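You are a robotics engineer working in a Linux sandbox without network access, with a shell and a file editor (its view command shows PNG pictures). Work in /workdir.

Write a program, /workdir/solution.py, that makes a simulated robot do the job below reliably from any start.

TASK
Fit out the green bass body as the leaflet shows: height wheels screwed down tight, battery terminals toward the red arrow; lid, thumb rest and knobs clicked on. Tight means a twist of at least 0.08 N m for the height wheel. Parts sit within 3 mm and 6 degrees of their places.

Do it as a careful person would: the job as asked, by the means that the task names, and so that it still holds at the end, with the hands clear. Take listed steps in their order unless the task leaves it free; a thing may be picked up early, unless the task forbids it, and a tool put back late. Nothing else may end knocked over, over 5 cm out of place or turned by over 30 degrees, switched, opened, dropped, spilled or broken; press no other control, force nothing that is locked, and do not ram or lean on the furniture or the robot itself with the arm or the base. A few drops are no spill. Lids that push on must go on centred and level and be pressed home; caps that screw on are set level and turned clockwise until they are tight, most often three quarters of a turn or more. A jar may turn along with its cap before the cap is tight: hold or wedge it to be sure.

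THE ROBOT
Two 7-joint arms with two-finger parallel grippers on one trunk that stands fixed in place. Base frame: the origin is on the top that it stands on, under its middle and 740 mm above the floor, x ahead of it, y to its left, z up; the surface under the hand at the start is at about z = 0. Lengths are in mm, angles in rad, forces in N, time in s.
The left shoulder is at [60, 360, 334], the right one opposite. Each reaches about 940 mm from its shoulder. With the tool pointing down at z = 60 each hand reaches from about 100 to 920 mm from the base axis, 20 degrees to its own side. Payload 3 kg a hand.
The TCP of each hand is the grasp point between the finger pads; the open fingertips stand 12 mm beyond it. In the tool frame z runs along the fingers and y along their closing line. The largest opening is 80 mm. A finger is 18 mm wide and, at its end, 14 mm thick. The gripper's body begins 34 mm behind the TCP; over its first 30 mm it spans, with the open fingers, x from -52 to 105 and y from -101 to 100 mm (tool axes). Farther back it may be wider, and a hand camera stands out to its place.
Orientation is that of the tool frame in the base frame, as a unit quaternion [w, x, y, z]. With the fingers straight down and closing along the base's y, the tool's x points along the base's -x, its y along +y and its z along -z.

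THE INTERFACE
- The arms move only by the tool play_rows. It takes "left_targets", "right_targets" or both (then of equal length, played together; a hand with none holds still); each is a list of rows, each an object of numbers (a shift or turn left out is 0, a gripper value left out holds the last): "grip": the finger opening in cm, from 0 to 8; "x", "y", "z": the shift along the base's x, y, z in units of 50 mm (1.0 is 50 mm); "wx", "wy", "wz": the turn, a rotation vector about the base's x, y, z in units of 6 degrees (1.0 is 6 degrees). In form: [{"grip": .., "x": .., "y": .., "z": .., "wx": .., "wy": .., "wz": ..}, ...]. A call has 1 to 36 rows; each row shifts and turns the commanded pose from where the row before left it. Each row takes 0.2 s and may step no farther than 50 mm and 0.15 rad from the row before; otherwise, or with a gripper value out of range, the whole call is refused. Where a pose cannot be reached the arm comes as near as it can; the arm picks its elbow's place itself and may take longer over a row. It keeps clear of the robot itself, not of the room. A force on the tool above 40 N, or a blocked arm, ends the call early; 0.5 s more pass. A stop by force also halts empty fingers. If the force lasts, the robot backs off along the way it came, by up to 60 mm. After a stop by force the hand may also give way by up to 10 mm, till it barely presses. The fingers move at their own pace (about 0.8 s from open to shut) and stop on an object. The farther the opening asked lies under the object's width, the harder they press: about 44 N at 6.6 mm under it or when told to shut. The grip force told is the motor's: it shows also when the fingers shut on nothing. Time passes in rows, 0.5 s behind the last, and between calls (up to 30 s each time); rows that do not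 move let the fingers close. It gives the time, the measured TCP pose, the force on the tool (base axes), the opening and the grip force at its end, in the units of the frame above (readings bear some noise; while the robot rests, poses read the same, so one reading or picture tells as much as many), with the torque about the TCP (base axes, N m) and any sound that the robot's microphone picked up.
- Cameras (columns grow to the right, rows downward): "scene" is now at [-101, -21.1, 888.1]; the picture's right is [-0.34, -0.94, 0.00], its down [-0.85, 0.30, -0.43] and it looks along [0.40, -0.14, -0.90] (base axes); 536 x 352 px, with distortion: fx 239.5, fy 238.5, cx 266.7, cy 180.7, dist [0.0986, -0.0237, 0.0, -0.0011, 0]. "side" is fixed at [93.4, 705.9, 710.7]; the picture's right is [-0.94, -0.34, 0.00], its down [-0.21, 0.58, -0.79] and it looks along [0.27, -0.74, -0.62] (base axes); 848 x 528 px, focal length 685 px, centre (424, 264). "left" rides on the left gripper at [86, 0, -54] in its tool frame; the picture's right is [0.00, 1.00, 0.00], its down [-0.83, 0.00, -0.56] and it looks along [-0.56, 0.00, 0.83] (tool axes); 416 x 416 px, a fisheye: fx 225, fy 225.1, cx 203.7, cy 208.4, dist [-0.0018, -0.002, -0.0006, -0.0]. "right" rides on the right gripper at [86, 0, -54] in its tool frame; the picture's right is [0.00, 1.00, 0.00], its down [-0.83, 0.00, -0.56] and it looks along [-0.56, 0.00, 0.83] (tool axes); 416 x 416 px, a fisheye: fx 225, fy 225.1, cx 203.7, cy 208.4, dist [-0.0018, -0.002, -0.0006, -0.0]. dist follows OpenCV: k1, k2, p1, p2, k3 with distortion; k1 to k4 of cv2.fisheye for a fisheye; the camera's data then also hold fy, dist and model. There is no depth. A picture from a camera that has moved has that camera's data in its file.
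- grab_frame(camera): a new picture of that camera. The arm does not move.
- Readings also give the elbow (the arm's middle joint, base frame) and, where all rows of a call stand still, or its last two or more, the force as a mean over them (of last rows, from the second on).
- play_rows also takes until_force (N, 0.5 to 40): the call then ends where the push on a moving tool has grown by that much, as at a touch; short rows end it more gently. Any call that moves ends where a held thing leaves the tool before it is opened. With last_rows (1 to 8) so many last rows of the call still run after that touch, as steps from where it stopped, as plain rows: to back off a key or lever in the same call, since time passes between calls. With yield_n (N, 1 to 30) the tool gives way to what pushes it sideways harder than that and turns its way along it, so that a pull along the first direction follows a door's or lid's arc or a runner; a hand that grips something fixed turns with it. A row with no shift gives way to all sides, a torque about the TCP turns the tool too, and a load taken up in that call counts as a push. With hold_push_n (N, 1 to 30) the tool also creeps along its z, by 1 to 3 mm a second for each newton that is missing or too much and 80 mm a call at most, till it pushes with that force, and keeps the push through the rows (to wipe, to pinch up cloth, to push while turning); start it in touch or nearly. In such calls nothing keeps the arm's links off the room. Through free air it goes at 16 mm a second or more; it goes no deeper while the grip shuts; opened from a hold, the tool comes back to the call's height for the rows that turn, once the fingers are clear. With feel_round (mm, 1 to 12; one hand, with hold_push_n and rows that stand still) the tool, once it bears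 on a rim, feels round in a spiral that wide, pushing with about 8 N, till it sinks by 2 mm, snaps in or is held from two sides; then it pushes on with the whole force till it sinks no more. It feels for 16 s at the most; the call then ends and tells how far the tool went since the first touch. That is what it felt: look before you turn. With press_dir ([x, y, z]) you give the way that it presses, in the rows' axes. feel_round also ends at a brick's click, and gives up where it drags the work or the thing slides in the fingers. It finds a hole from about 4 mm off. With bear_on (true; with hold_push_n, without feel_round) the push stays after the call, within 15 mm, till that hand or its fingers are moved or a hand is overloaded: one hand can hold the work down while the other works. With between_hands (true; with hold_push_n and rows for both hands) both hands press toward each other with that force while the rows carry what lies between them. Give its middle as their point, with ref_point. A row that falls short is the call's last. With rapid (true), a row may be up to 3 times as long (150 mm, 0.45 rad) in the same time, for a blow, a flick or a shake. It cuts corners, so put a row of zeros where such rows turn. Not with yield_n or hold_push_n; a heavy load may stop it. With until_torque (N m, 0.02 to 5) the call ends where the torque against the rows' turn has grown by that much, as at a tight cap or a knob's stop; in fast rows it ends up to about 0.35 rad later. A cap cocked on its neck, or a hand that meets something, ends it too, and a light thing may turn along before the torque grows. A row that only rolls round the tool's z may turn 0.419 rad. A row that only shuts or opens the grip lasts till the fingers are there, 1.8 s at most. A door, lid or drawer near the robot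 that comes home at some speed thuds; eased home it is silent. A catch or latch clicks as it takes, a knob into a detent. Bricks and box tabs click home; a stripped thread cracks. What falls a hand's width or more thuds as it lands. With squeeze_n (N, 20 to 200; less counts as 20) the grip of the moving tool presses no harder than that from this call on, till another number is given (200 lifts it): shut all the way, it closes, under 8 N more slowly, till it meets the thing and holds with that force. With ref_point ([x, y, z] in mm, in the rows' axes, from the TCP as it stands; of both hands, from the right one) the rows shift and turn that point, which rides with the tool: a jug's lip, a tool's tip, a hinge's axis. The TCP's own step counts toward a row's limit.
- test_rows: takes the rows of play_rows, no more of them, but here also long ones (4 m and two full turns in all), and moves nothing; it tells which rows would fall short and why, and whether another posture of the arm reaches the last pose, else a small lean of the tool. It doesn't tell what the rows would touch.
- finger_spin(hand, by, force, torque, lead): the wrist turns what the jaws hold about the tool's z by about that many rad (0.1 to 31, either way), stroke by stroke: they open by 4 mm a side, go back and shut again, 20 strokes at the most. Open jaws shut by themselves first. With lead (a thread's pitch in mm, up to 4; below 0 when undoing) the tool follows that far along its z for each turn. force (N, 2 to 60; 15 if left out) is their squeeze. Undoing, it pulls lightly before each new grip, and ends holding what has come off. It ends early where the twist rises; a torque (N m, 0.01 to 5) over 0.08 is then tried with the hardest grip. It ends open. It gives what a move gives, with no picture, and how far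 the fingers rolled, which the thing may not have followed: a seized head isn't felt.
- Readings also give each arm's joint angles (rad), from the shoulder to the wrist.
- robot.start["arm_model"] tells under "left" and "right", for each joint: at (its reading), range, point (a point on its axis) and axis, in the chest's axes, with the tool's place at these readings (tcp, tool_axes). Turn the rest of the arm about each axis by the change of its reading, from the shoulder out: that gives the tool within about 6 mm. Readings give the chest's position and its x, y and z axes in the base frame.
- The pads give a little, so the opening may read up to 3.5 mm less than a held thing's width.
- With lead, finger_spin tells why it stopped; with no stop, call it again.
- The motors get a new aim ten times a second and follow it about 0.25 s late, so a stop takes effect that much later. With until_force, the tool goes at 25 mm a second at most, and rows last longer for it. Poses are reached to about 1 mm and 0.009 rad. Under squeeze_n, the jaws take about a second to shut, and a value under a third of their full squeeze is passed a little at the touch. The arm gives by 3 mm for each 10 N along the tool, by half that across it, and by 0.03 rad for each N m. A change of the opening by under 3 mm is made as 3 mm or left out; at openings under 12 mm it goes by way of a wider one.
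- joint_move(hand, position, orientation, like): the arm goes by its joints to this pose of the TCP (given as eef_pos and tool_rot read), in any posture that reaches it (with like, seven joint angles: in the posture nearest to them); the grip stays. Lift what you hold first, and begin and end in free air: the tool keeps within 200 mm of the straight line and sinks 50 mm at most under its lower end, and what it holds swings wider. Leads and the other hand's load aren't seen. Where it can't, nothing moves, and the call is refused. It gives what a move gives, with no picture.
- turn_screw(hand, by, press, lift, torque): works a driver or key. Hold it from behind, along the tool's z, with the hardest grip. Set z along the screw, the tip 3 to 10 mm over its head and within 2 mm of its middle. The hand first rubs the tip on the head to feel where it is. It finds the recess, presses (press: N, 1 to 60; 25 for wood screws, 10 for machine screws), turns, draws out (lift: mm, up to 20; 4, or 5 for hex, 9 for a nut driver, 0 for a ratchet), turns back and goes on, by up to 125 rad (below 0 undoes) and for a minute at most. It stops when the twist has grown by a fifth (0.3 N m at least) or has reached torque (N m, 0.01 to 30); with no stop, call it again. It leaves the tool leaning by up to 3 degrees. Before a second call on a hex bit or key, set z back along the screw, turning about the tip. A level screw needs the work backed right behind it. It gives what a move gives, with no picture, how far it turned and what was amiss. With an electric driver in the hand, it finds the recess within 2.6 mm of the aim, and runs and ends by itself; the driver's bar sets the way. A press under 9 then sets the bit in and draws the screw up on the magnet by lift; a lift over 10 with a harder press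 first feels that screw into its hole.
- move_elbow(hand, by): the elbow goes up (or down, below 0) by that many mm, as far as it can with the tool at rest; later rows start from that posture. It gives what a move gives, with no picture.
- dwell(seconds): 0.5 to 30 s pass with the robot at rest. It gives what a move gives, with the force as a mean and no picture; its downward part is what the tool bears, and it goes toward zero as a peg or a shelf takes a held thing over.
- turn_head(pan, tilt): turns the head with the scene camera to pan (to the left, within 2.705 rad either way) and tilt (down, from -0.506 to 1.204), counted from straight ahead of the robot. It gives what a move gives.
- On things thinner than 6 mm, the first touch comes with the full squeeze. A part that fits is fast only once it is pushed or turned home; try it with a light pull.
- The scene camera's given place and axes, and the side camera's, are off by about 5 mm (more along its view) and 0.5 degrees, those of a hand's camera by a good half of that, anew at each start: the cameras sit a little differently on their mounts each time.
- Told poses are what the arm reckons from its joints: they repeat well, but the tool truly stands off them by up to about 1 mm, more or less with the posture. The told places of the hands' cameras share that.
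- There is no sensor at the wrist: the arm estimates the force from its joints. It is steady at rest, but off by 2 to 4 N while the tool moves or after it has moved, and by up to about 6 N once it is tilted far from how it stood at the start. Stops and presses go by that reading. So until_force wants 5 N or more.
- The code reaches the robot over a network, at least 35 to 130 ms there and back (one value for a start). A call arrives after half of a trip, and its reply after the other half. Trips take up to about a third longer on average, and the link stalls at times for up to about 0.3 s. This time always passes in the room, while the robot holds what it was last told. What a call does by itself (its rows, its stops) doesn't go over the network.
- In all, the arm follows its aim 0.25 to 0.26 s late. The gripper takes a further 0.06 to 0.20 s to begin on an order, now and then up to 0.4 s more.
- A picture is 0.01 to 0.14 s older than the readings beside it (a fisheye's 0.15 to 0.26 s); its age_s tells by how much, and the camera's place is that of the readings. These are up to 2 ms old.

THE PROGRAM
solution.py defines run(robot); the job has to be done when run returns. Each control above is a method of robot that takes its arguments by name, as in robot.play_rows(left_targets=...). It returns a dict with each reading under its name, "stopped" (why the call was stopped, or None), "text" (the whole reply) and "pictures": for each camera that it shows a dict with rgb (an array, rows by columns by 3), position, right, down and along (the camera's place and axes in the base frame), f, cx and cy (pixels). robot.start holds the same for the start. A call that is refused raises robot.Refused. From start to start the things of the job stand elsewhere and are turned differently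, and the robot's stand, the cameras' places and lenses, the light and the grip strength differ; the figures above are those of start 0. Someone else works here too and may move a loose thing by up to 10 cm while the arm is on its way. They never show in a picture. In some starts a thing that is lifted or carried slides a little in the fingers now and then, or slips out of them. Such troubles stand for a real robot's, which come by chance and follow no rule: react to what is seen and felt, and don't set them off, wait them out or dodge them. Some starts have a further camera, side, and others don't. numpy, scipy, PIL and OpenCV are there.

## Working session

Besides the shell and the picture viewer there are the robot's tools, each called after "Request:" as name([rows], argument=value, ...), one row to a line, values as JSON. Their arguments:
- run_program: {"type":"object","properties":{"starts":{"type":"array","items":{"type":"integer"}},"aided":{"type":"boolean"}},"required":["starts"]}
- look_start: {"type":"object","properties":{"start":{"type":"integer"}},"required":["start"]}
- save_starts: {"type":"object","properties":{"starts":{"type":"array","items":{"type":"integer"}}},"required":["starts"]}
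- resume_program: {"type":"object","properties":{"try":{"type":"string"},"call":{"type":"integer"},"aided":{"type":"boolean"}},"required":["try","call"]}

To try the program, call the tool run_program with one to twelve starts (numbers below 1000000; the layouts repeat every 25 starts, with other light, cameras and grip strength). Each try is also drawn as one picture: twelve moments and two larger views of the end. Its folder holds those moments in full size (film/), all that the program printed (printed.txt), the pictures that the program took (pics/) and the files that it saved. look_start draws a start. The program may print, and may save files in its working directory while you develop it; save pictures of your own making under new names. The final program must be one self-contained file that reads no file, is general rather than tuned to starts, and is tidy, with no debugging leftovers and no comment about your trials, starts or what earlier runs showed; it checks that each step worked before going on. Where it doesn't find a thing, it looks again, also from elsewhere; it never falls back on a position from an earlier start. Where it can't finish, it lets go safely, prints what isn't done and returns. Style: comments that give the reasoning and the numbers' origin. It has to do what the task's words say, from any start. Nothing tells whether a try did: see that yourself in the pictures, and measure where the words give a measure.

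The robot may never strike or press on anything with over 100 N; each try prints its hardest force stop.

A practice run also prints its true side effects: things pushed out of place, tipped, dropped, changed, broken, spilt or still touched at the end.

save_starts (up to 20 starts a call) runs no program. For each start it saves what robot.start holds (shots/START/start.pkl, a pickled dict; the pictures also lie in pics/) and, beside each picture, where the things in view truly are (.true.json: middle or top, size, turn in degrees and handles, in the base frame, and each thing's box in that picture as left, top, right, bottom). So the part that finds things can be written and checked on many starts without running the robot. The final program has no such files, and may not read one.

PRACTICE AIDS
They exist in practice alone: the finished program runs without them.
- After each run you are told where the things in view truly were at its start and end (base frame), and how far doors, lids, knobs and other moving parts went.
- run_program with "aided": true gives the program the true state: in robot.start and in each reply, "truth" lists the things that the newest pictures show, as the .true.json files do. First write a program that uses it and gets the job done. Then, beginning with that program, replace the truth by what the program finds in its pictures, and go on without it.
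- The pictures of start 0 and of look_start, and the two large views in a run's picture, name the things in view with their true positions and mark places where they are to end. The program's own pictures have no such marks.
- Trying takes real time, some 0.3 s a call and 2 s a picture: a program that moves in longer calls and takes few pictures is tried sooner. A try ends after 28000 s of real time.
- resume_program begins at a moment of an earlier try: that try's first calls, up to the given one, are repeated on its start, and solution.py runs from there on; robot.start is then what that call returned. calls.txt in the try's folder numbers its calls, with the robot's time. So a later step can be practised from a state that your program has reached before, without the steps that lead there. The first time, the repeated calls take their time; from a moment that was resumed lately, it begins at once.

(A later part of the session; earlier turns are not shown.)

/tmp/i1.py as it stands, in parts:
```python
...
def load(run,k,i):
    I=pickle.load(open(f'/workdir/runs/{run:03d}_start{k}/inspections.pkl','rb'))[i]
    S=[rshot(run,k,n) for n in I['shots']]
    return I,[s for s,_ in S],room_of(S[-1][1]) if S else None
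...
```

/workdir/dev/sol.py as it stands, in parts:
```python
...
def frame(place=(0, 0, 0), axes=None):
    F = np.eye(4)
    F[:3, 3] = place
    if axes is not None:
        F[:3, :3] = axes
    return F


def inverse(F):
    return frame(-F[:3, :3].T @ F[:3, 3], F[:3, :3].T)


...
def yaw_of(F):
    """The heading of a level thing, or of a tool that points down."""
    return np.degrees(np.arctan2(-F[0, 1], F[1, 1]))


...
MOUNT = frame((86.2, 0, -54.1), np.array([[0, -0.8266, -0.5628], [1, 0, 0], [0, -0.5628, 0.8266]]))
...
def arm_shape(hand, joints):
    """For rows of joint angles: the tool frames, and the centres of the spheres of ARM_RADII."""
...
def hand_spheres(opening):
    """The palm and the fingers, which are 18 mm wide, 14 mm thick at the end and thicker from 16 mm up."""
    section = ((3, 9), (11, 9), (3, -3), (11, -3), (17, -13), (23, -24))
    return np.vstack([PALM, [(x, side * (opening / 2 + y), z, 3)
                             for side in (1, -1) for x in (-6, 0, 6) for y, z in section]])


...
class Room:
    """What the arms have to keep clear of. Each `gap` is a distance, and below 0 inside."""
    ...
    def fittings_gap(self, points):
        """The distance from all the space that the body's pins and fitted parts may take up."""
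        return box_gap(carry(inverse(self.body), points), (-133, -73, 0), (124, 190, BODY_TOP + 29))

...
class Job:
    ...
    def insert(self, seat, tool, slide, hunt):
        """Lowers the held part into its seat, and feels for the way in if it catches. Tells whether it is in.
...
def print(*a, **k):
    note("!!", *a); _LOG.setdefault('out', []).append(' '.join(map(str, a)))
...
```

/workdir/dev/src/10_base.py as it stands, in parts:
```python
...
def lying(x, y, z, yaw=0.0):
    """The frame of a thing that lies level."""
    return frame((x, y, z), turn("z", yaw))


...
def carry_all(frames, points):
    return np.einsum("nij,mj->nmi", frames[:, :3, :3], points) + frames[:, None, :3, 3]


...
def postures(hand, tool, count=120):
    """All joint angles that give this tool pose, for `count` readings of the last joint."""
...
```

View /tmp/endA.png

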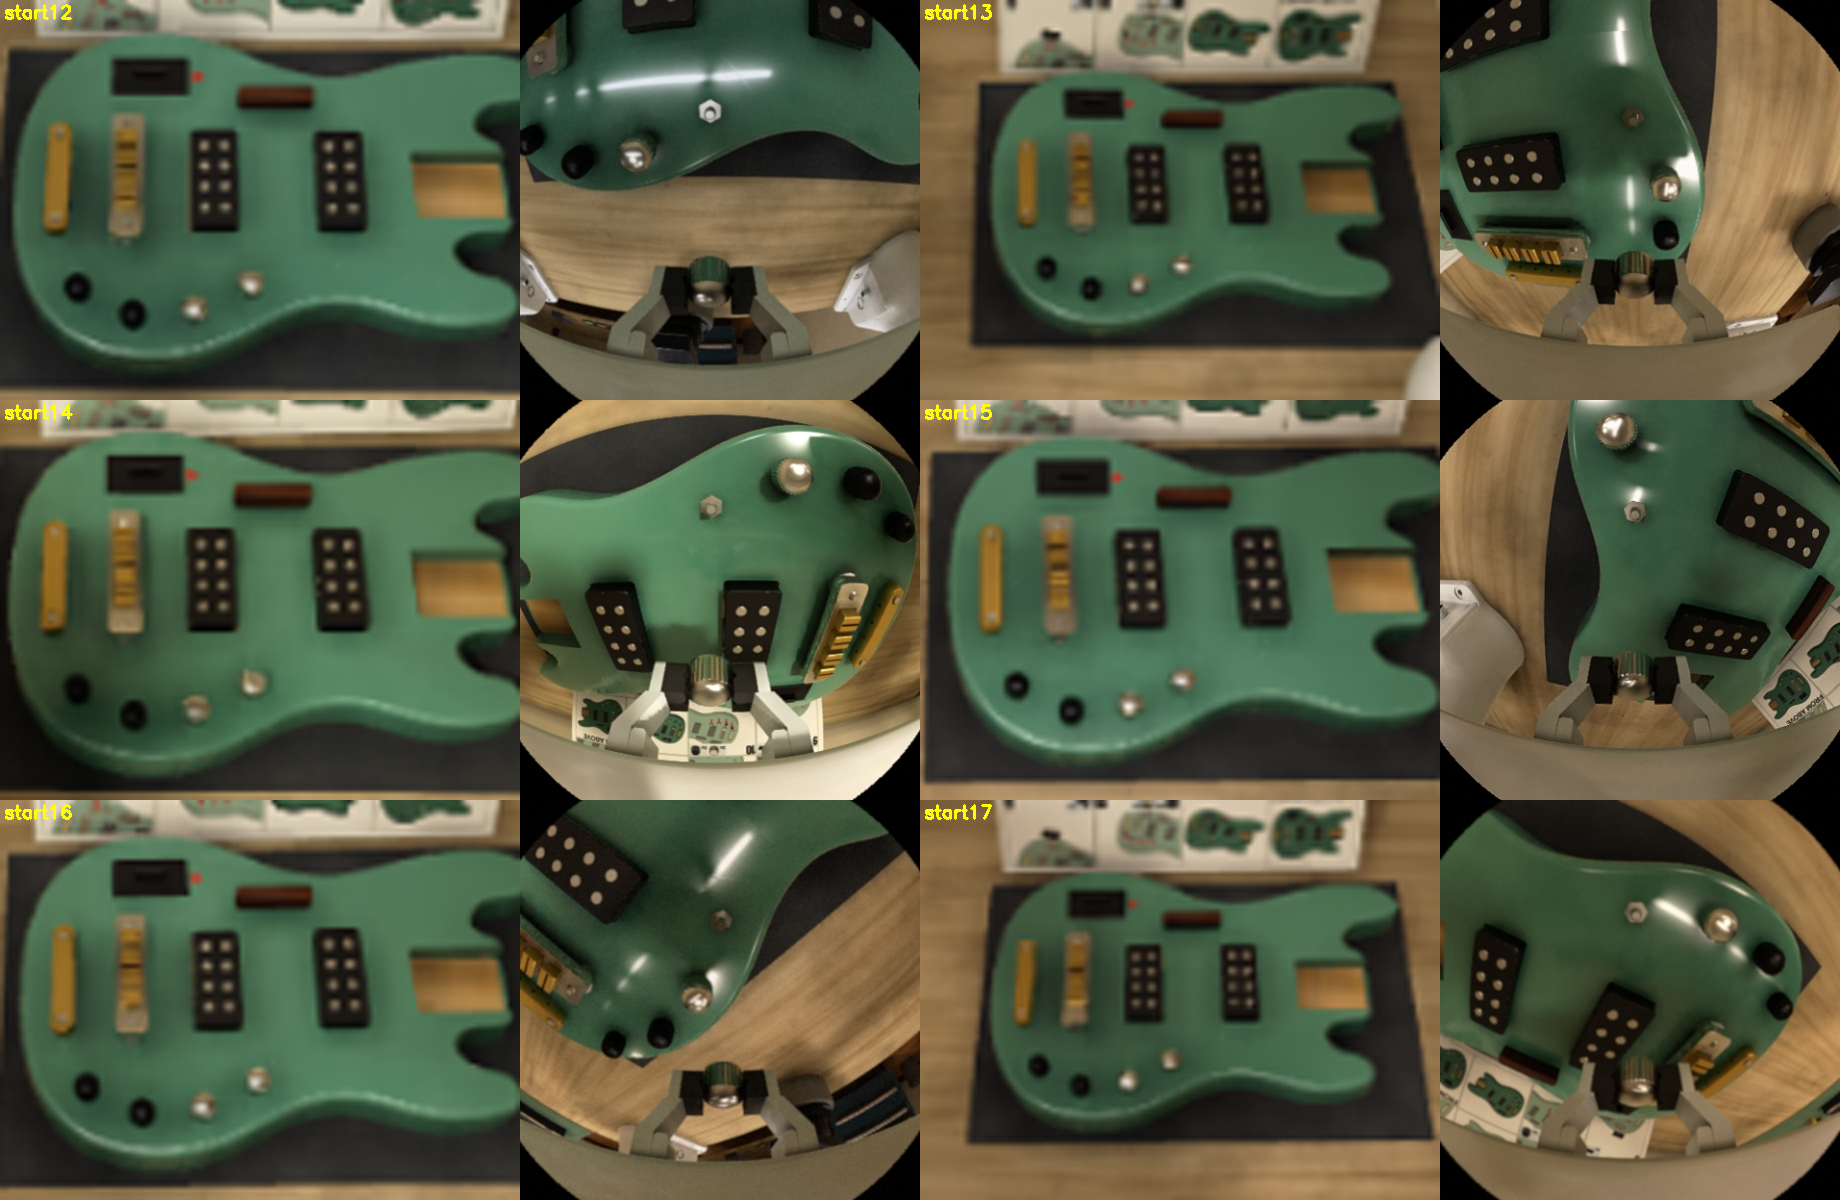

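View /tmp/endB.png

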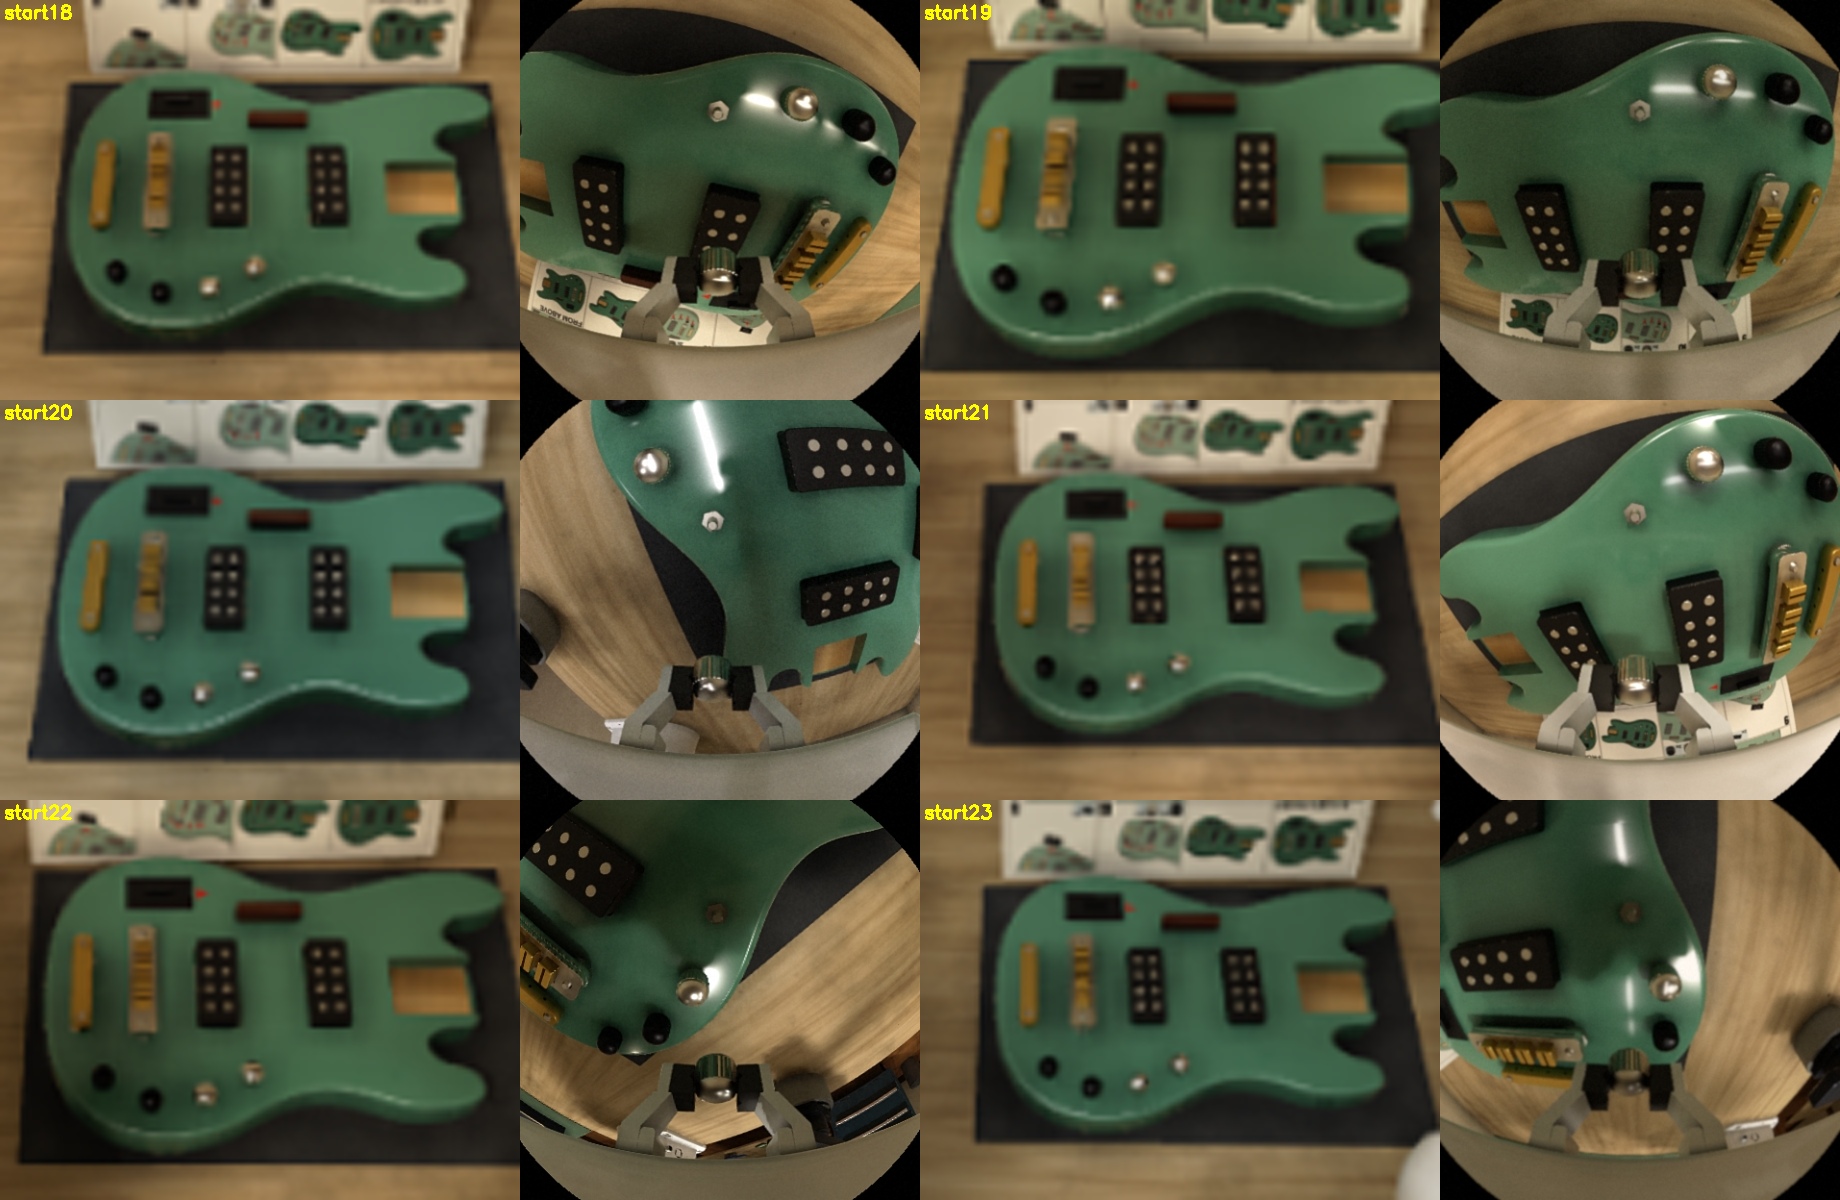

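```bash
cd /workdir/runs; for s in 16 19; do echo == $s; awk '{print $4}' 028_start$s/calls.txt | sort | uniq -c; awk 'NF>4' 028_start$s/calls.txt | head; done; sed -n 95,200p 028_start19/calls.txt | awk '{printf "%s:%s:%s ", $1,$2,substr($4,1,4)}'; echo; ls 028_start19/pics/*.png | sed 's/.*\///; s/.png//' | sort -n | tr '\n' ' '; echo; ls 028_start16/pics/*.png | sed 's/.*\///; s/.png//' | sort -n | tr '\n' ' '; cat 028_start19/pics/$(ls 028_start19/pics | grep json | sed -n 40p)
```

```text
== 16
    111 dwell
     16 finger_spin
    111 grab_frame
    154 joint_move
    252 play_rows
     84 test_rows
      1 turn_head
== 19
    132 dwell
     16 finger_spin
    132 grab_frame
    191 joint_move
    345 play_rows
    129 test_rows
      1 turn_head
95:159.1:test 96:160.9:play 97:162.1:dwel 98:162.3:grab 99:164.5:play 100:167.1:play 101:168.3:play 102:169.3:play 103:170.7:play 104:172.0:play 105:173.7:join 106:174.9:dwel 107:175.1:grab 108:177.3:join 109:178.6:dwel 110:178.7:grab 111:180.9:test 112:181.1:test 113:182.9:join 114:184.2:dwel 115:184.3:grab 116:184.6:test 117:186.5:play 118:187.7:dwel 119:187.8:grab 120:190.0:play 121:191.9:play 122:193.3:play 123:194.8:join 124:196.6:join 125:196.7:test 126:197.9:dwel 127:198.1:grab 128:200.3:play 129:202.8:play 130:204.0:play 131:205.9:play 132:207.2:play 133:208.4:dwel 134:208.5:grab 135:211.2:join 136:213.2:join 137:213.3:test 138:215.6:test 139:215.7:test 140:218.0:join 141:219.6:join 142:220.8:dwel 143:221.1:grab 144:221.4:test 145:222.7:play 146:226.3:play 147:227.6:play 148:231.0:play 149:232.2:play 150:233.5:play 151:234.7:dwel 152:234.8:grab 153:241.2:join 154:242.8:join 155:242.9:test 156:243.1:test 157:245.0:join 158:247.4:join 159:249.9:join 160:251.1:dwel 161:251.2:grab 162:251.5:test 163:253.6:play 164:257.4:play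 165:258.7:play 166:262.1:play 167:263.4:play 168:264.6:play 169:265.8:dwel 170:266.0:grab 171:266.6:test 172:268.6:join 173:270.4:join 174:272.2:join 175:272.4:test 176:281.5:test 177:281.6:test 178:283.7:join 179:285.8:join 180:287.0:dwel 181:287.2:grab 182:287.4:test 183:288.7:play 184:292.6:play 185:293.8:play 186:295.1:play 187:296.3:play 188:297.6:play 189:298.8:dwel 190:298.9:grab 191:309.3:test 192:309.4:test 193:310.4:join 194:311.6:dwel 195:311.7:grab 196:312.0:test 197:313.3:play 198:317.1:play 199:318.7:play 200:319.4:play 
000_left 000_right 000_scene 000_side 003_scene 008_scene 013_left 017_left 020_left 024_left 028_left 034_left 038_left 041_left 045_left 048_left 055_left 062_right 066_right 070_right 073_right 077_right 082_right 086_right 089_right 093_right 098_right 105_right 115_right 119_right 129_right 133_right 138_right 143_right 152_right 160_right 170_right 180_right 190_left 200_left 213_left 222_left 228_left 237_left 247_right 257_right 269_left 286_left 290_left 297_left 305_left 313_right 317_right 321_right 328_right 336_right 343_right 347_right 351_right 357_right 366_right 374_left 378_left 382_left 387_left 420_right 444_right 448_right 452_right 458_right 491_left 495_left 499_left 505_left 513_left 518_left 522_left 526_left 532_left 540_left 545_left 549_left 553_left 559_left 567_left 572_left 576_left 580_left 587_left 595_left 600_left 604_left 608_left 614_left 621_left 626_left 630_left 635_left 641_left 661_left 677_left 682_left 686_left 692_left 700_left 706_left 723_left 727_left 736_left 743_left 754_right 771_right 775_right 780_right 787_right 805_left 829_right 833_right 837_right 843_right 865_left 871_left 880_left 892_right 911_right 915_right 919_right 925_right 946_right 950_right 954_right 960_right 979_right 983_right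 987_right 993_right 
000_left 000_right 000_scene 000_side 003_scene 009_scene 014_left 018_left 022_left 025_left 029_left 033_left 036_left 040_left 043_left 049_left 057_left 067_right 071_right 074_right 078_right 082_right 088_right 091_right 095_right 098_right 103_right 109_right 116_right 122_right 126_right 135_right 143_right 150_right 154_right 163_right 171_right 177_right 182_right 186_right 193_right 203_right 209_right 213_right 218_right 223_right 232_right 242_left 246_left 250_left 260_left 292_left 309_left 313_left 317_left 323_left 355_left 359_left 363_left 370_left 378_left 384_left 388_left 392_left 398_left 407_left 417_left 421_left 425_left 431_left 440_left 449_right 453_right 457_right 463_right 471_right 478_right 494_right 498_right 502_right 507_right 515_right 521_right 525_right 529_right 535_right 555_left 560_left 564_left 569_left 577_left 586_right 590_right 600_right 607_right 616_right 620_right 624_right 633_right 651_left 655_left 659_left 664_left 684_left 688_left 692_left 700_left 720_right 724_right 729_right 736_right 755_right 759_right 763_right 770_right {"position": [337.7, -201.5, 89.9], "right": [0.5024, -0.8647, 0.0023], "down": [-0.5062, -0.2919, 0.8115], "along": [-0.7009, -0.4089, -0.5844], "f": 225.0, "cx": 203.7, "cy": 208.4, "fy": 225.1, "dist": [-0.0018, -0.002, -0.0006, -0.0], "model": "fisheye", "age_s": 0.243}
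```

```bash
cd /workdir/runs; cat > /tmp/mon.py <<'E'
import sys, cv2, numpy as np, glob
d=sys.argv[1]; ims=[]
for n in sys.argv[3:]:
    f=glob.glob(f'{d}/pics/{int(n):03d}_*.png')[0]; im=cv2.resize(cv2.imread(f),(330,330)); cv2.putText(im,n,(4,20),0,0.7,(0,255,255),2); ims.append(im)
while len(ims)%5: ims.append(0*ims[0])
cv2.imwrite(sys.argv[2],np.vstack([np.hstack(ims[i:i+5]) for i in range(0,len(ims),5)]))
E
python3 /tmp/mon.py 028_start19 /tmp/m19.png 98 105 115 119 129 133 143 152 160 170 180 190 200 213 222 754 771 775 780 787 805 829 833 837 843; python3 /tmp/mon.py 028_start16 /tmp/m16.png 378 384 388 392 398 407 417 421 425 431 440 449 453 457 463 471 478 494 498 502; sed -n 440,485p 028_start16/calls.txt | awk '{printf "%s:%s:%s ", $1,$2,substr($4,1,4)}'
```

```text
440:847.0:play 441:848.2:play 442:848.5:test 443:848.6:test 444:849.8:play 445:851.6:join 446:852.9:dwel 447:853.0:grab 448:853.2:test 449:855.0:play 450:856.2:dwel 451:856.3:grab 452:858.5:play 453:859.7:play 454:860.9:dwel 455:861.0:grab 456:862.4:play 457:864.5:join 458:864.6:test 459:865.8:dwel 460:865.9:grab 461:868.0:play 462:871.0:play 463:872.4:play 464:873.8:play 465:875.0:play 466:876.4:dwel 467:876.5:grab 468:876.8:test 469:876.9:test 470:879.0:join 471:880.4:join 472:881.7:dwel 473:881.8:grab 474:882.0:test 475:883.8:play 476:885.0:dwel 477:885.1:grab 478:887.5:play 479:888.5:play 480:889.7:dwel 481:889.8:grab 482:891.2:play 483:892.9:join 484:894.9:join 485:895.0:test 
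```

View /tmp/m19.png

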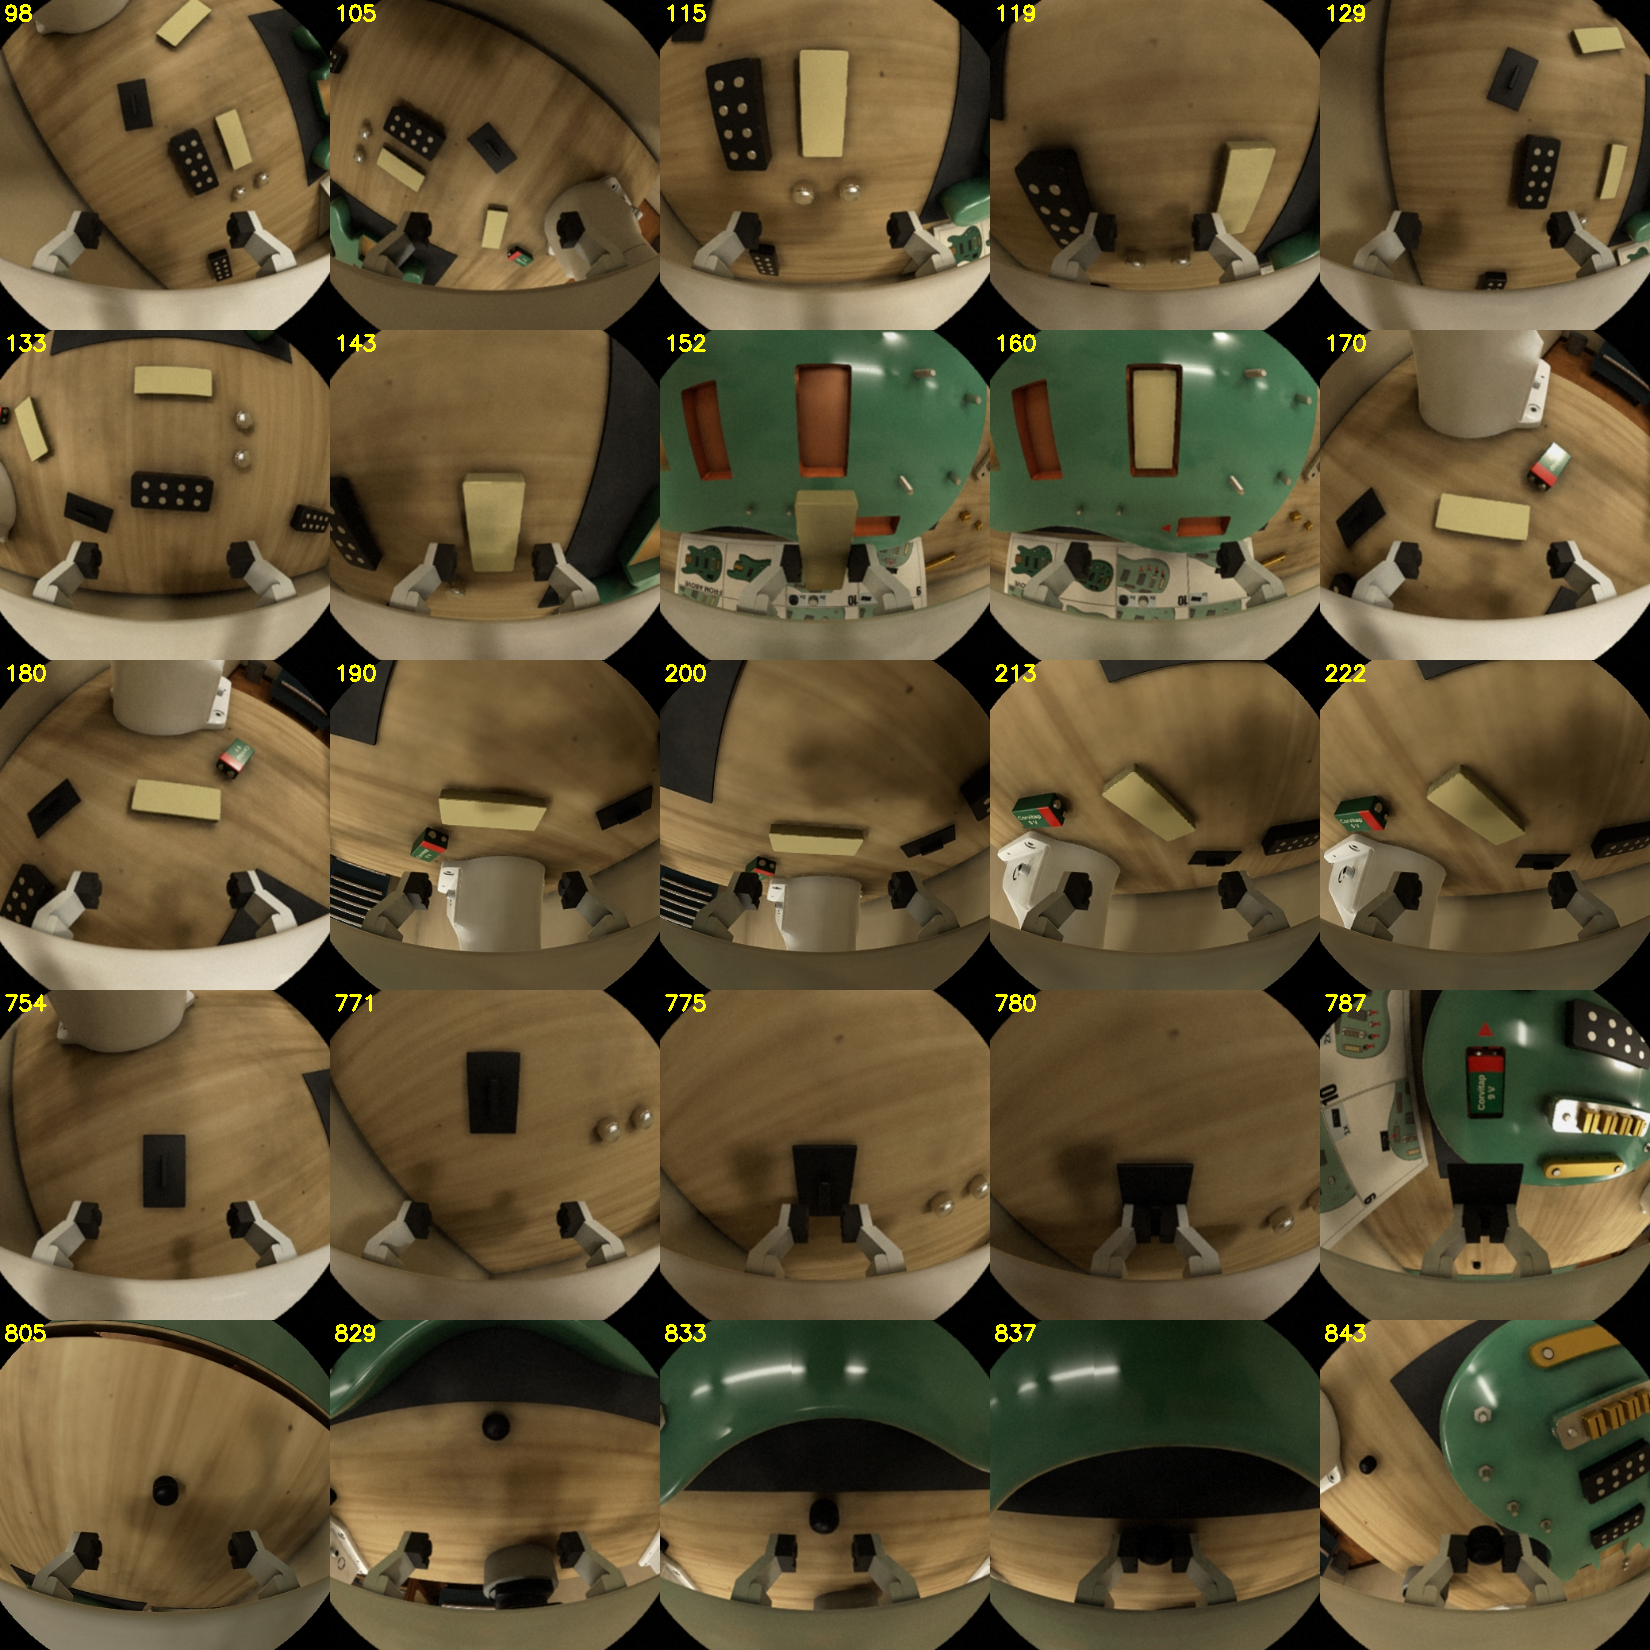

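View /tmp/m16.png

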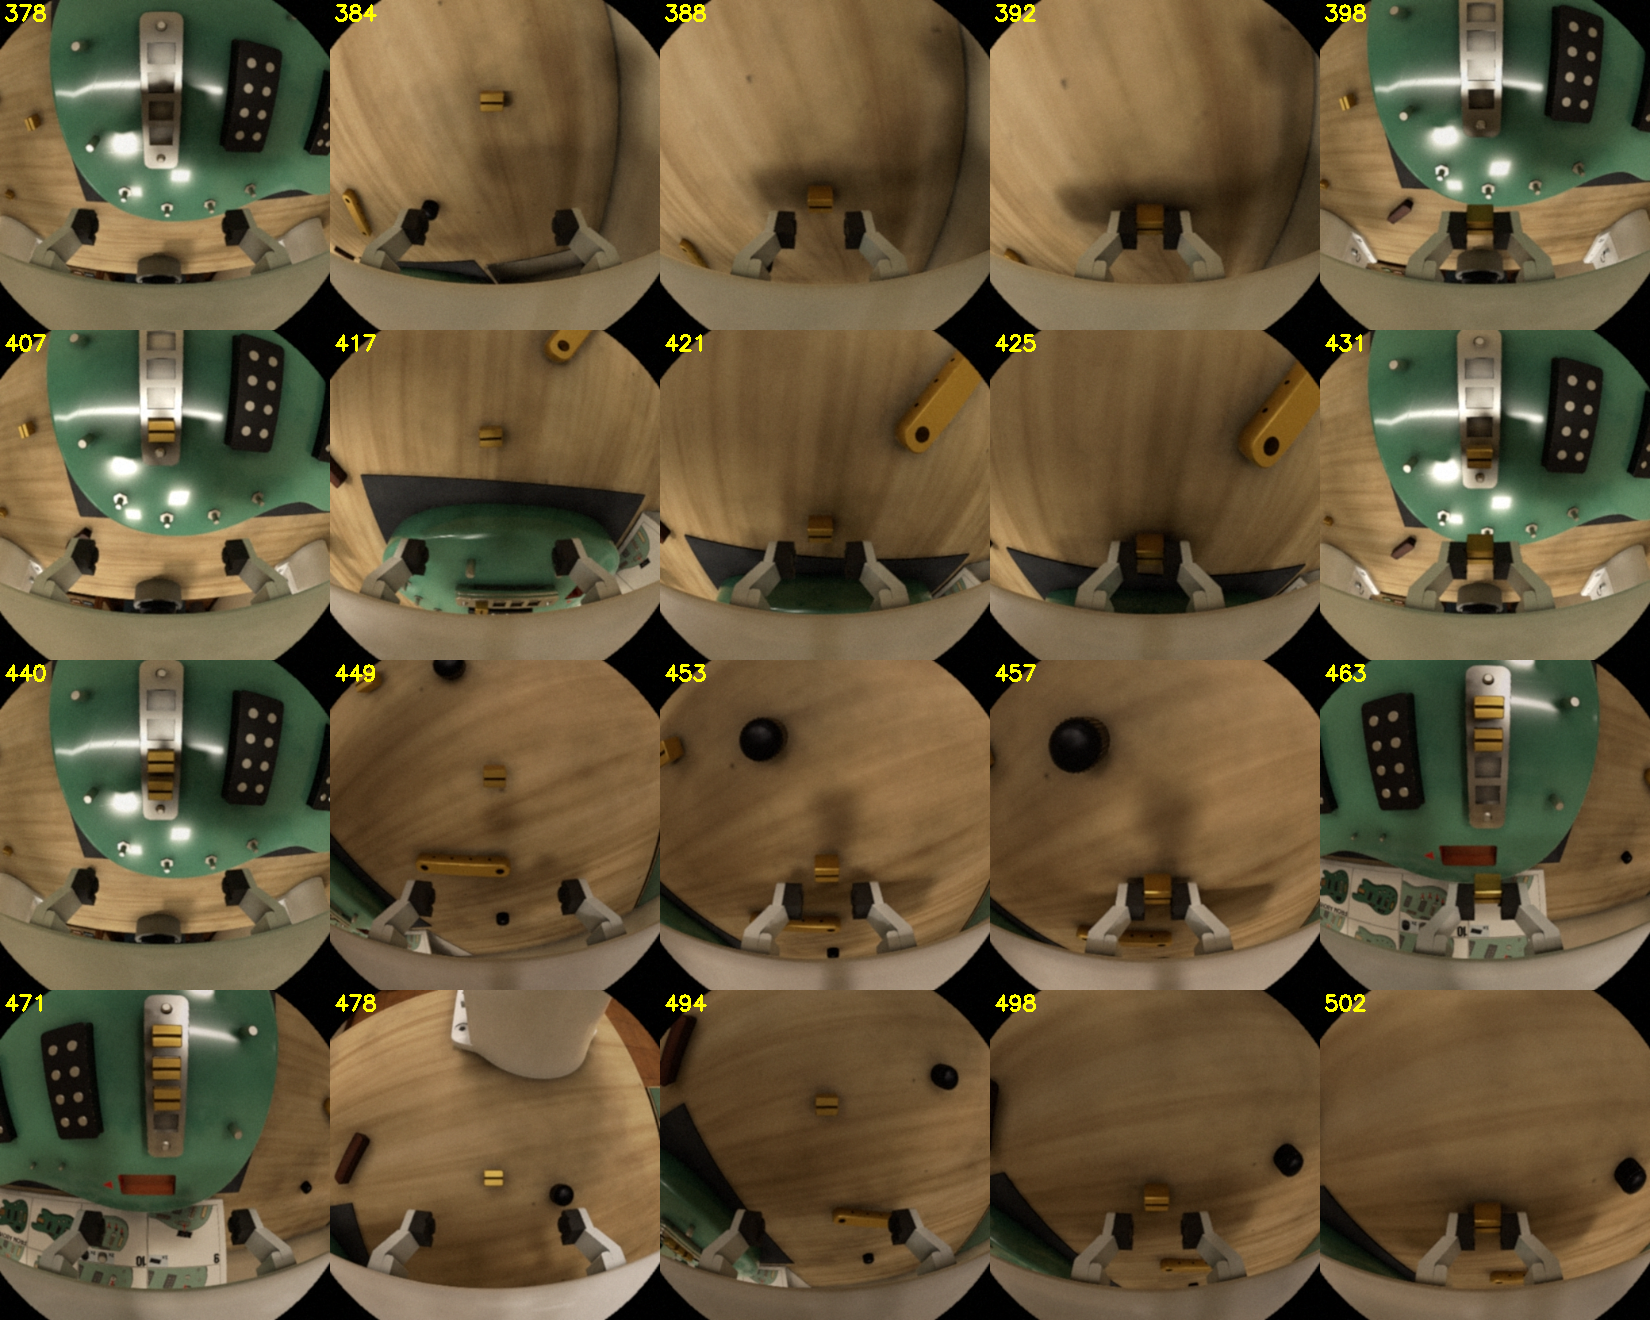

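```bash
cd /workdir/runs; cat > /tmp/map.py <<'E'
import sys,glob,json
d=sys.argv[1]; a,b=map(int,sys.argv[2:4])
pics=sorted([p for p in glob.glob(d+'/pics/*.json') if not p.split('/')[-1].startswith('000')],key=lambda p:int(p.split('/')[-1].split('_')[0]))
k=0; last=0; on=False
for l in open(d+'/calls.txt'):
    n,t,_,name=l.split(); s=''
    if name=='grab_frame':
        p=pics[k]; k+=1; i=int(p.split('/')[-1].split('_')[0]); s=p.split('/')[-1]+' '+str(json.load(open(p))['position'])
        if i==a: on=True
    if on: print(n,t,round(float(t)-last,1),name,s)
    last=float(t)
    if s and i==b: break
E
python3 /tmp/map.py 028_start16 398 425; echo; python3 /tmp/map.py 028_start19 170 237 | grep -v "test_rows\|dwell"
```

```text
354 744.1 0.1 grab_frame 398_left.json [373.5, -1.8, 176.2]
355 747.0 2.9 play_rows 
356 750.0 3.0 play_rows 
357 750.8 0.8 play_rows 
358 751.8 1.0 play_rows 
359 753.2 1.4 play_rows 
360 754.4 1.2 play_rows 
361 755.6 1.2 dwell 
362 755.7 0.1 grab_frame 407_left.json [372.5, -2.1, 175.7]
363 756.1 0.4 test_rows 
364 756.2 0.1 test_rows 
365 758.1 1.9 joint_move 
366 759.5 1.4 play_rows 
367 759.9 0.4 test_rows 
368 760.0 0.1 test_rows 
369 761.5 1.5 joint_move 
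370 762.6 1.1 joint_move 
371 763.8 1.2 dwell 
372 763.9 0.1 grab_frame 417_left.json [342.8, 186.7, 133.6]
373 764.1 0.2 test_rows 
374 766.0 1.9 play_rows 
375 767.2 1.2 dwell 
376 767.3 0.1 grab_frame 421_left.json [334.3, 236.2, 91.4]
377 769.4 2.1 play_rows 
378 770.6 1.2 play_rows 
379 771.9 1.3 dwell 
380 772.0 0.1 grab_frame 425_left.json [334.6, 236.0, 74.3]

143 221.1 0.3 grab_frame 170_right.json [212.0, -259.8, 165.5]
145 222.7 1.3 play_rows 
146 226.3 3.6 play_rows 
147 227.6 1.3 play_rows 
148 231.0 3.4 play_rows 
149 232.2 1.2 play_rows 
150 233.5 1.3 play_rows 
152 234.8 0.1 grab_frame 180_right.json [258.9, -249.8, 160.4]
153 241.2 6.4 joint_move 
154 242.8 1.6 joint_move 
157 245.0 1.9 joint_move 
158 247.4 2.4 joint_move 
159 249.9 2.5 joint_move 
161 251.2 0.1 grab_frame 190_left.json [291.0, -215.8, 99.1]
163 253.6 2.1 play_rows 
164 257.4 3.8 play_rows 
165 258.7 1.3 play_rows 
166 262.1 3.4 play_rows 
167 263.4 1.3 play_rows 
168 264.6 1.2 play_rows 
170 266.0 0.2 grab_frame 200_left.json [337.7, -201.5, 89.9]
172 268.6 2.0 joint_move 
173 270.4 1.8 joint_move 
174 272.2 1.8 joint_move 
178 283.7 2.1 joint_move 
179 285.8 2.1 joint_move 
181 287.2 0.2 grab_frame 213_left.json [238.4, -161.3, 99.0]
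183 288.7 1.3 play_rows 
184 292.6 3.9 play_rows 
185 293.8 1.2 play_rows 
186 295.1 1.3 play_rows 
187 296.3 1.2 play_rows 
188 297.6 1.3 play_rows 
190 298.9 0.1 grab_frame 222_left.json [242.3, -165.8, 93.1]
193 310.4 1.0 joint_move 
195 311.7 0.1 grab_frame 228_left.json [253.9, -190.9, 98.8]
197 313.3 1.3 play_rows 
198 317.1 3.8 play_rows 
199 318.7 1.6 play_rows 
200 319.4 0.7 play_rows 
201 320.6 1.2 play_rows 
202 321.8 1.2 play_rows 
204 323.2 0.2 grab_frame 237_left.json [252.6, -192.5, 92.7]
```

```bash
cd /workdir; cp solution.py /tmp/final_028.py; cp solution.py dev/final_028.py; cmp solution.py runs/028_start12/solution.py && echo same; cat > solution.py <<'E'
def run(robot):
    print("\n".join(l for l in robot.start["text"].split("\n") if not l.startswith(("right_", "chest"))))
    for c in ("scene", "left", "right", "side"):
        try: robot.grab_frame(camera=c)
        except Exception as e: print(c, e)
E
```

```text
same
```

Request:
resume_program(try="028_start16", call=365)

```text
start 16: the program ran to its end; ended at 759 s after 4 calls; force stops 1, the hardest at 40 N; side effects: bd saddle0 is still touched; picture: runs/029_start16/film.png
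truly, at the start (base frame, mm): pickup pad middle [544.0, -554.0, 6.0], turned -115.0 degrees; soapbar pickup middle [525.0, -452.0, 10.0], turned 15.0 degrees; pickup pad middle [386.0, -521.0, 6.0], turned -126.0 degrees; soapbar pickup middle [393.0, -623.0, 10.0], turned 178.0 degrees; bridge bar middle [622.0, 276.0, 6.0], turned -110.0 degrees; saddle middle [636.0, 345.0, 8.0], turned 163.0 degrees; saddle middle [345.0, 151.0, 8.0], turned 7.0 degrees; saddle middle [215.0, 278.0, 8.0], turned 77.0 degrees; saddle middle [333.0, 328.0, 8.0], turned -115.0 degrees; tailpiece middle [405.0, 259.0, 7.0], turned -27.0 degrees; nine-volt battery middle [331.0, -422.0, 9.0], turned -152.0 degrees; height wheel middle [646.0, 166.0, 4.0], turned 31.0 degrees; height wheel middle [166.0, 206.0, 4.0], turned -55.0 degrees; battery lid middle [192.0, -587.0, 7.0], turned -152.0 degrees; wooden thumb rest middle [166.0, 127.0, 8.0], turned 131.0 degrees; black knurled knob middle [536.0, 252.0, 9.0], turned 121.0 degrees
truly, at the end (base frame, mm): soapbar pickup middle [374.0, -73.0, 47.0], turned 90.0 degrees; soapbar pickup middle [375.0, -175.0, 47.0], turned -90.0 degrees; bridge bar middle [375.0, -2.0, 59.0], turned -90.0 degrees; saddle middle [347.0, -3.0, 67.0], turned 90.0 degrees; saddle middle [345.0, 151.0, 8.0], turned 7.0 degrees; saddle middle [215.0, 278.0, 8.0], turned 77.0 degrees; saddle middle [333.0, 328.0, 8.0], turned -115.0 degrees; tailpiece middle [405.0, 259.0, 7.0], turned -27.0 degrees; nine-volt battery middle [331.0, -422.0, 9.0], turned -152.0 degrees; height wheel middle [328.0, -3.0, 49.0], turned 1.0 degrees; height wheel middle [420.0, -3.0, 49.0], turned -175.0 degrees; battery lid middle [192.0, -587.0, 7.0], turned -152.0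 degrees; wooden thumb rest middle [166.0, 127.0, 8.0], turned 131.0 degrees; black knurled knob middle [536.0, 252.0, 9.0], turned 121.0 degrees; black knurled knob middle [246.0, 335.0, 9.0], turned 175.0 degrees; silver knurled knob middle [601.0, -467.0, 9.0], turned -36.0 degrees
time_s: 758.1
left_eef_pos: [319.7, 38.6, 86.4]
left_tool_rot: [0.004, 0.927, 0.374, -0.004]
left_wrist_force: [-0.7, 1.3, 2.3]
left_wrist_torque: [-0.14, -0.24, -0.06]
left_gripper_width: 80.0
left_grasp_force: 0.1
left_joint angles: [0.668, 0.155, 0.202, 2.683, -0.07, 0.302, -1.44]
left_elbow: [150.9, 267.1, 634.0]
head pan, tilt: [0.0, 1.098]
stops so far: 1, the hardest at 40 N
stopped (left hand): the force on the tool passed its limit at 40 N (the readings are from after the stop); the commanded pose is now the measured one
```

```bash
cd /workdir; cp /tmp/final_028.py solution.py; ls runs/029_start16/pics; cd dev; cat > /tmp/p16.py <<'E'
import sys; sys.path.insert(0,'/workdir/dev')
import json, numpy as np
from sol import *
def tool(n):
    j=json.load(open(f'/workdir/runs/028_start16/pics/{n}_left.json'))
    u,_,vt=np.linalg.svd(np.array([j[k] for k in ("right","down","along")]).T)
    return frame(j['position'],u@vt)@inverse(MOUNT)
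A,B=tool(407),tool(417)
print(A[:3,3],yaw_of(A),B[:3,3],yaw_of(B))
q=np.array([0.668, 0.155, 0.202, 2.683, -0.07, 0.302, -1.44]); T=arm_shape('left',q)[0][0]; print(T[:3,3],yaw_of(T))
E
python3 /tmp/p16.py; python3 - <<'E'
import cv2,glob,numpy as np
fs=sorted(glob.glob('/workdir/runs/029_start16/pics/*.png'))[-4:]
print(fs)
cv2.imwrite('/tmp/a.png',np.hstack([cv2.resize(im,(im.shape[1]*420//im.shape[0],420)) for im in map(cv2.imread,fs)]))
E
```

```text
412_scene.json
412_scene.png
413_left.json
413_left.png
414_right.json
414_right.png
415_side.json
415_side.png
['/workdir/runs/029_start16/pics/412_scene.png', '/workdir/runs/029_start16/pics/413_left.png', '/workdir/runs/029_start16/pics/414_right.png', '/workdir/runs/029_start16/pics/415_side.png']
```

View /tmp/a.png

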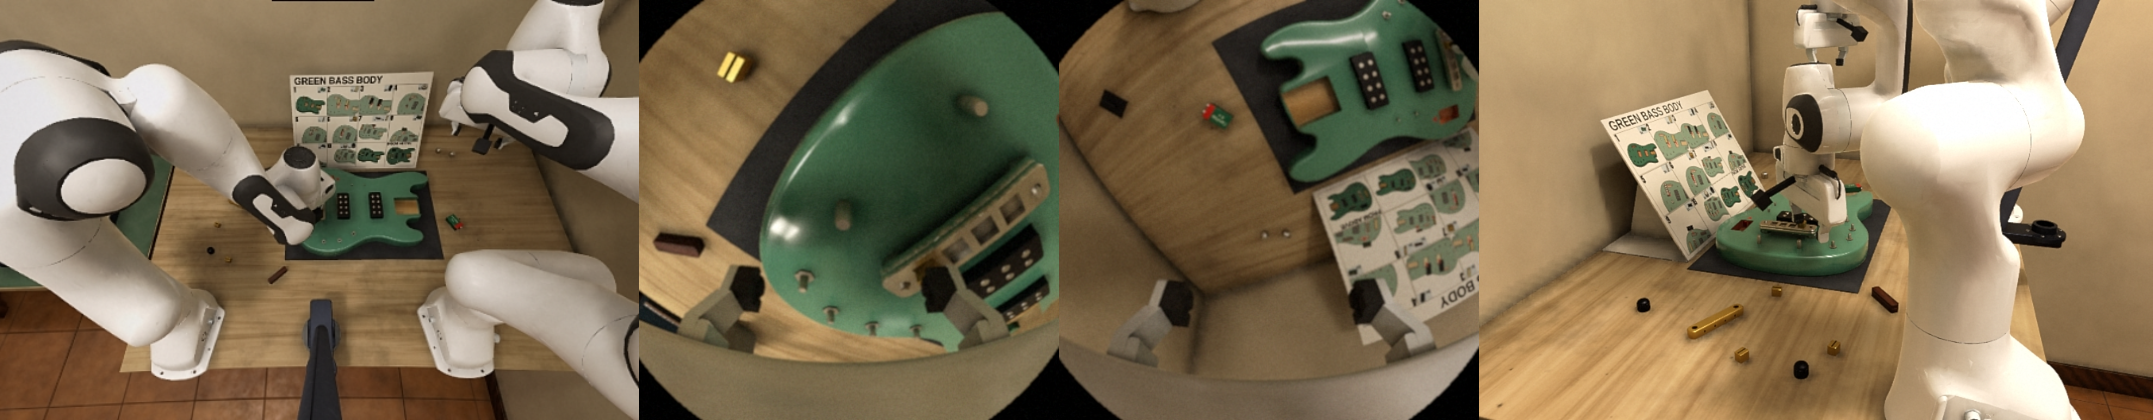

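```bash
cd /workdir/dev; cat > /tmp/p16.py <<'E'
import sys; sys.path.insert(0,'/workdir/dev')
import json, numpy as np
from final_028 import *
np.set_printoptions(precision=2, suppress=True, linewidth=170)
def tool(n):
    j=json.load(open(f'/workdir/runs/028_start16/pics/{n}_left.json'))
    u,_,vt=np.linalg.svd(np.array([j[k] for k in ("right","down","along")]).T)
    return frame(j['position'],u@vt)@inverse(MOUNT)
A,B=tool(407),tool(417)
print(A[:3,3],yaw_of(A),B[:3,3],yaw_of(B))
q=np.array([0.668, 0.155, 0.202, 2.683, -0.07, 0.302, -1.44]); T=arm_shape('left',q)[0][0]; print(T[:3,3],yaw_of(T))
class R: start=None
room=Room(); room.body=lying(374.5,-124,0,0)
for T in (A,B):
    c=postures('left',T); c=c[np.abs(c-q).max(1).argsort()[:400]]; c=c[np.abs(c[:,2])<1]; print(c[np.argsort(np.abs(c[:,2]))[:5]])
qa=postures('left',A); qb=postures('left',B)
best=sorted(((np.abs((a+b)/2-q)[:6].max(),i,k) for i,a in enumerate(qa) for k,b in enumerate(qb)))[:3]
for e,i,k in best:
    print(e,qa[i],qb[k]); w=np.linspace(qa[i],qb[k],11); t=arm_shape('left',w)[0]; print(t[:,:3,3].T)
    o=hand_spheres(80); print((room.fittings_gap(carry_all(t,o[:,:3]))-o[:,3]).min(1))
E
python3 /tmp/p16.py
```

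```text
[286.01  -3.02 122.07] -179.495520359115 [348.97 100.58  79.73] -85.77407256222298
[319.92  39.08  86.27] -136.03850676630486
[[ 1.14  0.07 -0.12  2.64  0.03  0.43 -2.15]
 [ 0.7   0.07  0.31  2.64 -0.04  0.43 -2.09]
 [ 1.54  0.08 -0.51  2.64  0.11  0.43 -2.2 ]
 [ 0.35  0.09  0.64  2.64 -0.11  0.43 -2.04]
 [ 1.82  0.1  -0.78  2.64  0.18  0.44 -2.25]]
[[ 0.75  0.13 -0.01  2.75  0.02  0.26 -0.79]
 [ 0.59  0.13  0.13  2.75 -0.05  0.26 -0.73]
 [ 0.91  0.13 -0.16  2.75  0.1   0.26 -0.84]
 [ 0.43  0.13  0.27  2.75 -0.12  0.26 -0.68]
 [ 1.07  0.14 -0.3   2.75  0.17  0.26 -0.89]]
0.049408250463584935 [ 1.14  0.07 -0.12  2.64  0.03  0.43 -2.15] [ 0.15  0.15  0.52  2.75 -0.27  0.27 -0.58]
[[286.05 295.88 304.8  312.84 320.04 326.46 332.14 337.16 341.59 345.51 349.01]
 [ -3.09   8.18  19.44  30.61  41.61  52.37  62.82  72.9   82.58  91.81 100.57]
 [122.23 116.53 111.03 105.79 100.85  96.24  92.02  88.22  84.89  82.07  79.78]]
[36.03 30.31 24.55 19.17 14.21  9.67  5.57  1.92 -1.29 12.34 21.8 ]
0.05375422403574698 [ 0.7   0.07  0.31  2.64 -0.04  0.43 -2.09] [ 0.59  0.13  0.13  2.75 -0.05  0.26 -0.73]
[[286.07 294.12 301.79 309.08 315.98 322.49 328.6  334.31 339.62 344.52 349.01]
 [ -3.07   6.38  16.07  26.    36.13  46.46  56.98  67.66  78.49  89.46 100.55]
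 [122.22 117.63 113.11 108.66 104.29  99.99  95.78  91.65  87.61  83.66  79.8 ]]
[36.03 31.46 26.97 22.58 18.25 13.9   9.64  5.48  1.44  9.89 21.78]
0.060750707541547544 [ 1.14  0.07 -0.12  2.64  0.03  0.43 -2.15] [ 0.28  0.14  0.4   2.75 -0.2   0.27 -0.63]
[[286.05 295.53 304.22 312.16 319.35 325.84 331.65 336.82 341.4  345.45 349.01]
 [ -3.09   7.7   18.55  29.4   40.18  50.84  61.32  71.57  81.55  91.23 100.56]
 [122.23 116.96 111.84 106.92 102.2   97.72  93.5   89.58  85.97  82.7   79.79]]
[36.03 30.85 25.55 20.53 15.81 11.38  7.25  3.41 -0.13 11.74 21.79]
```

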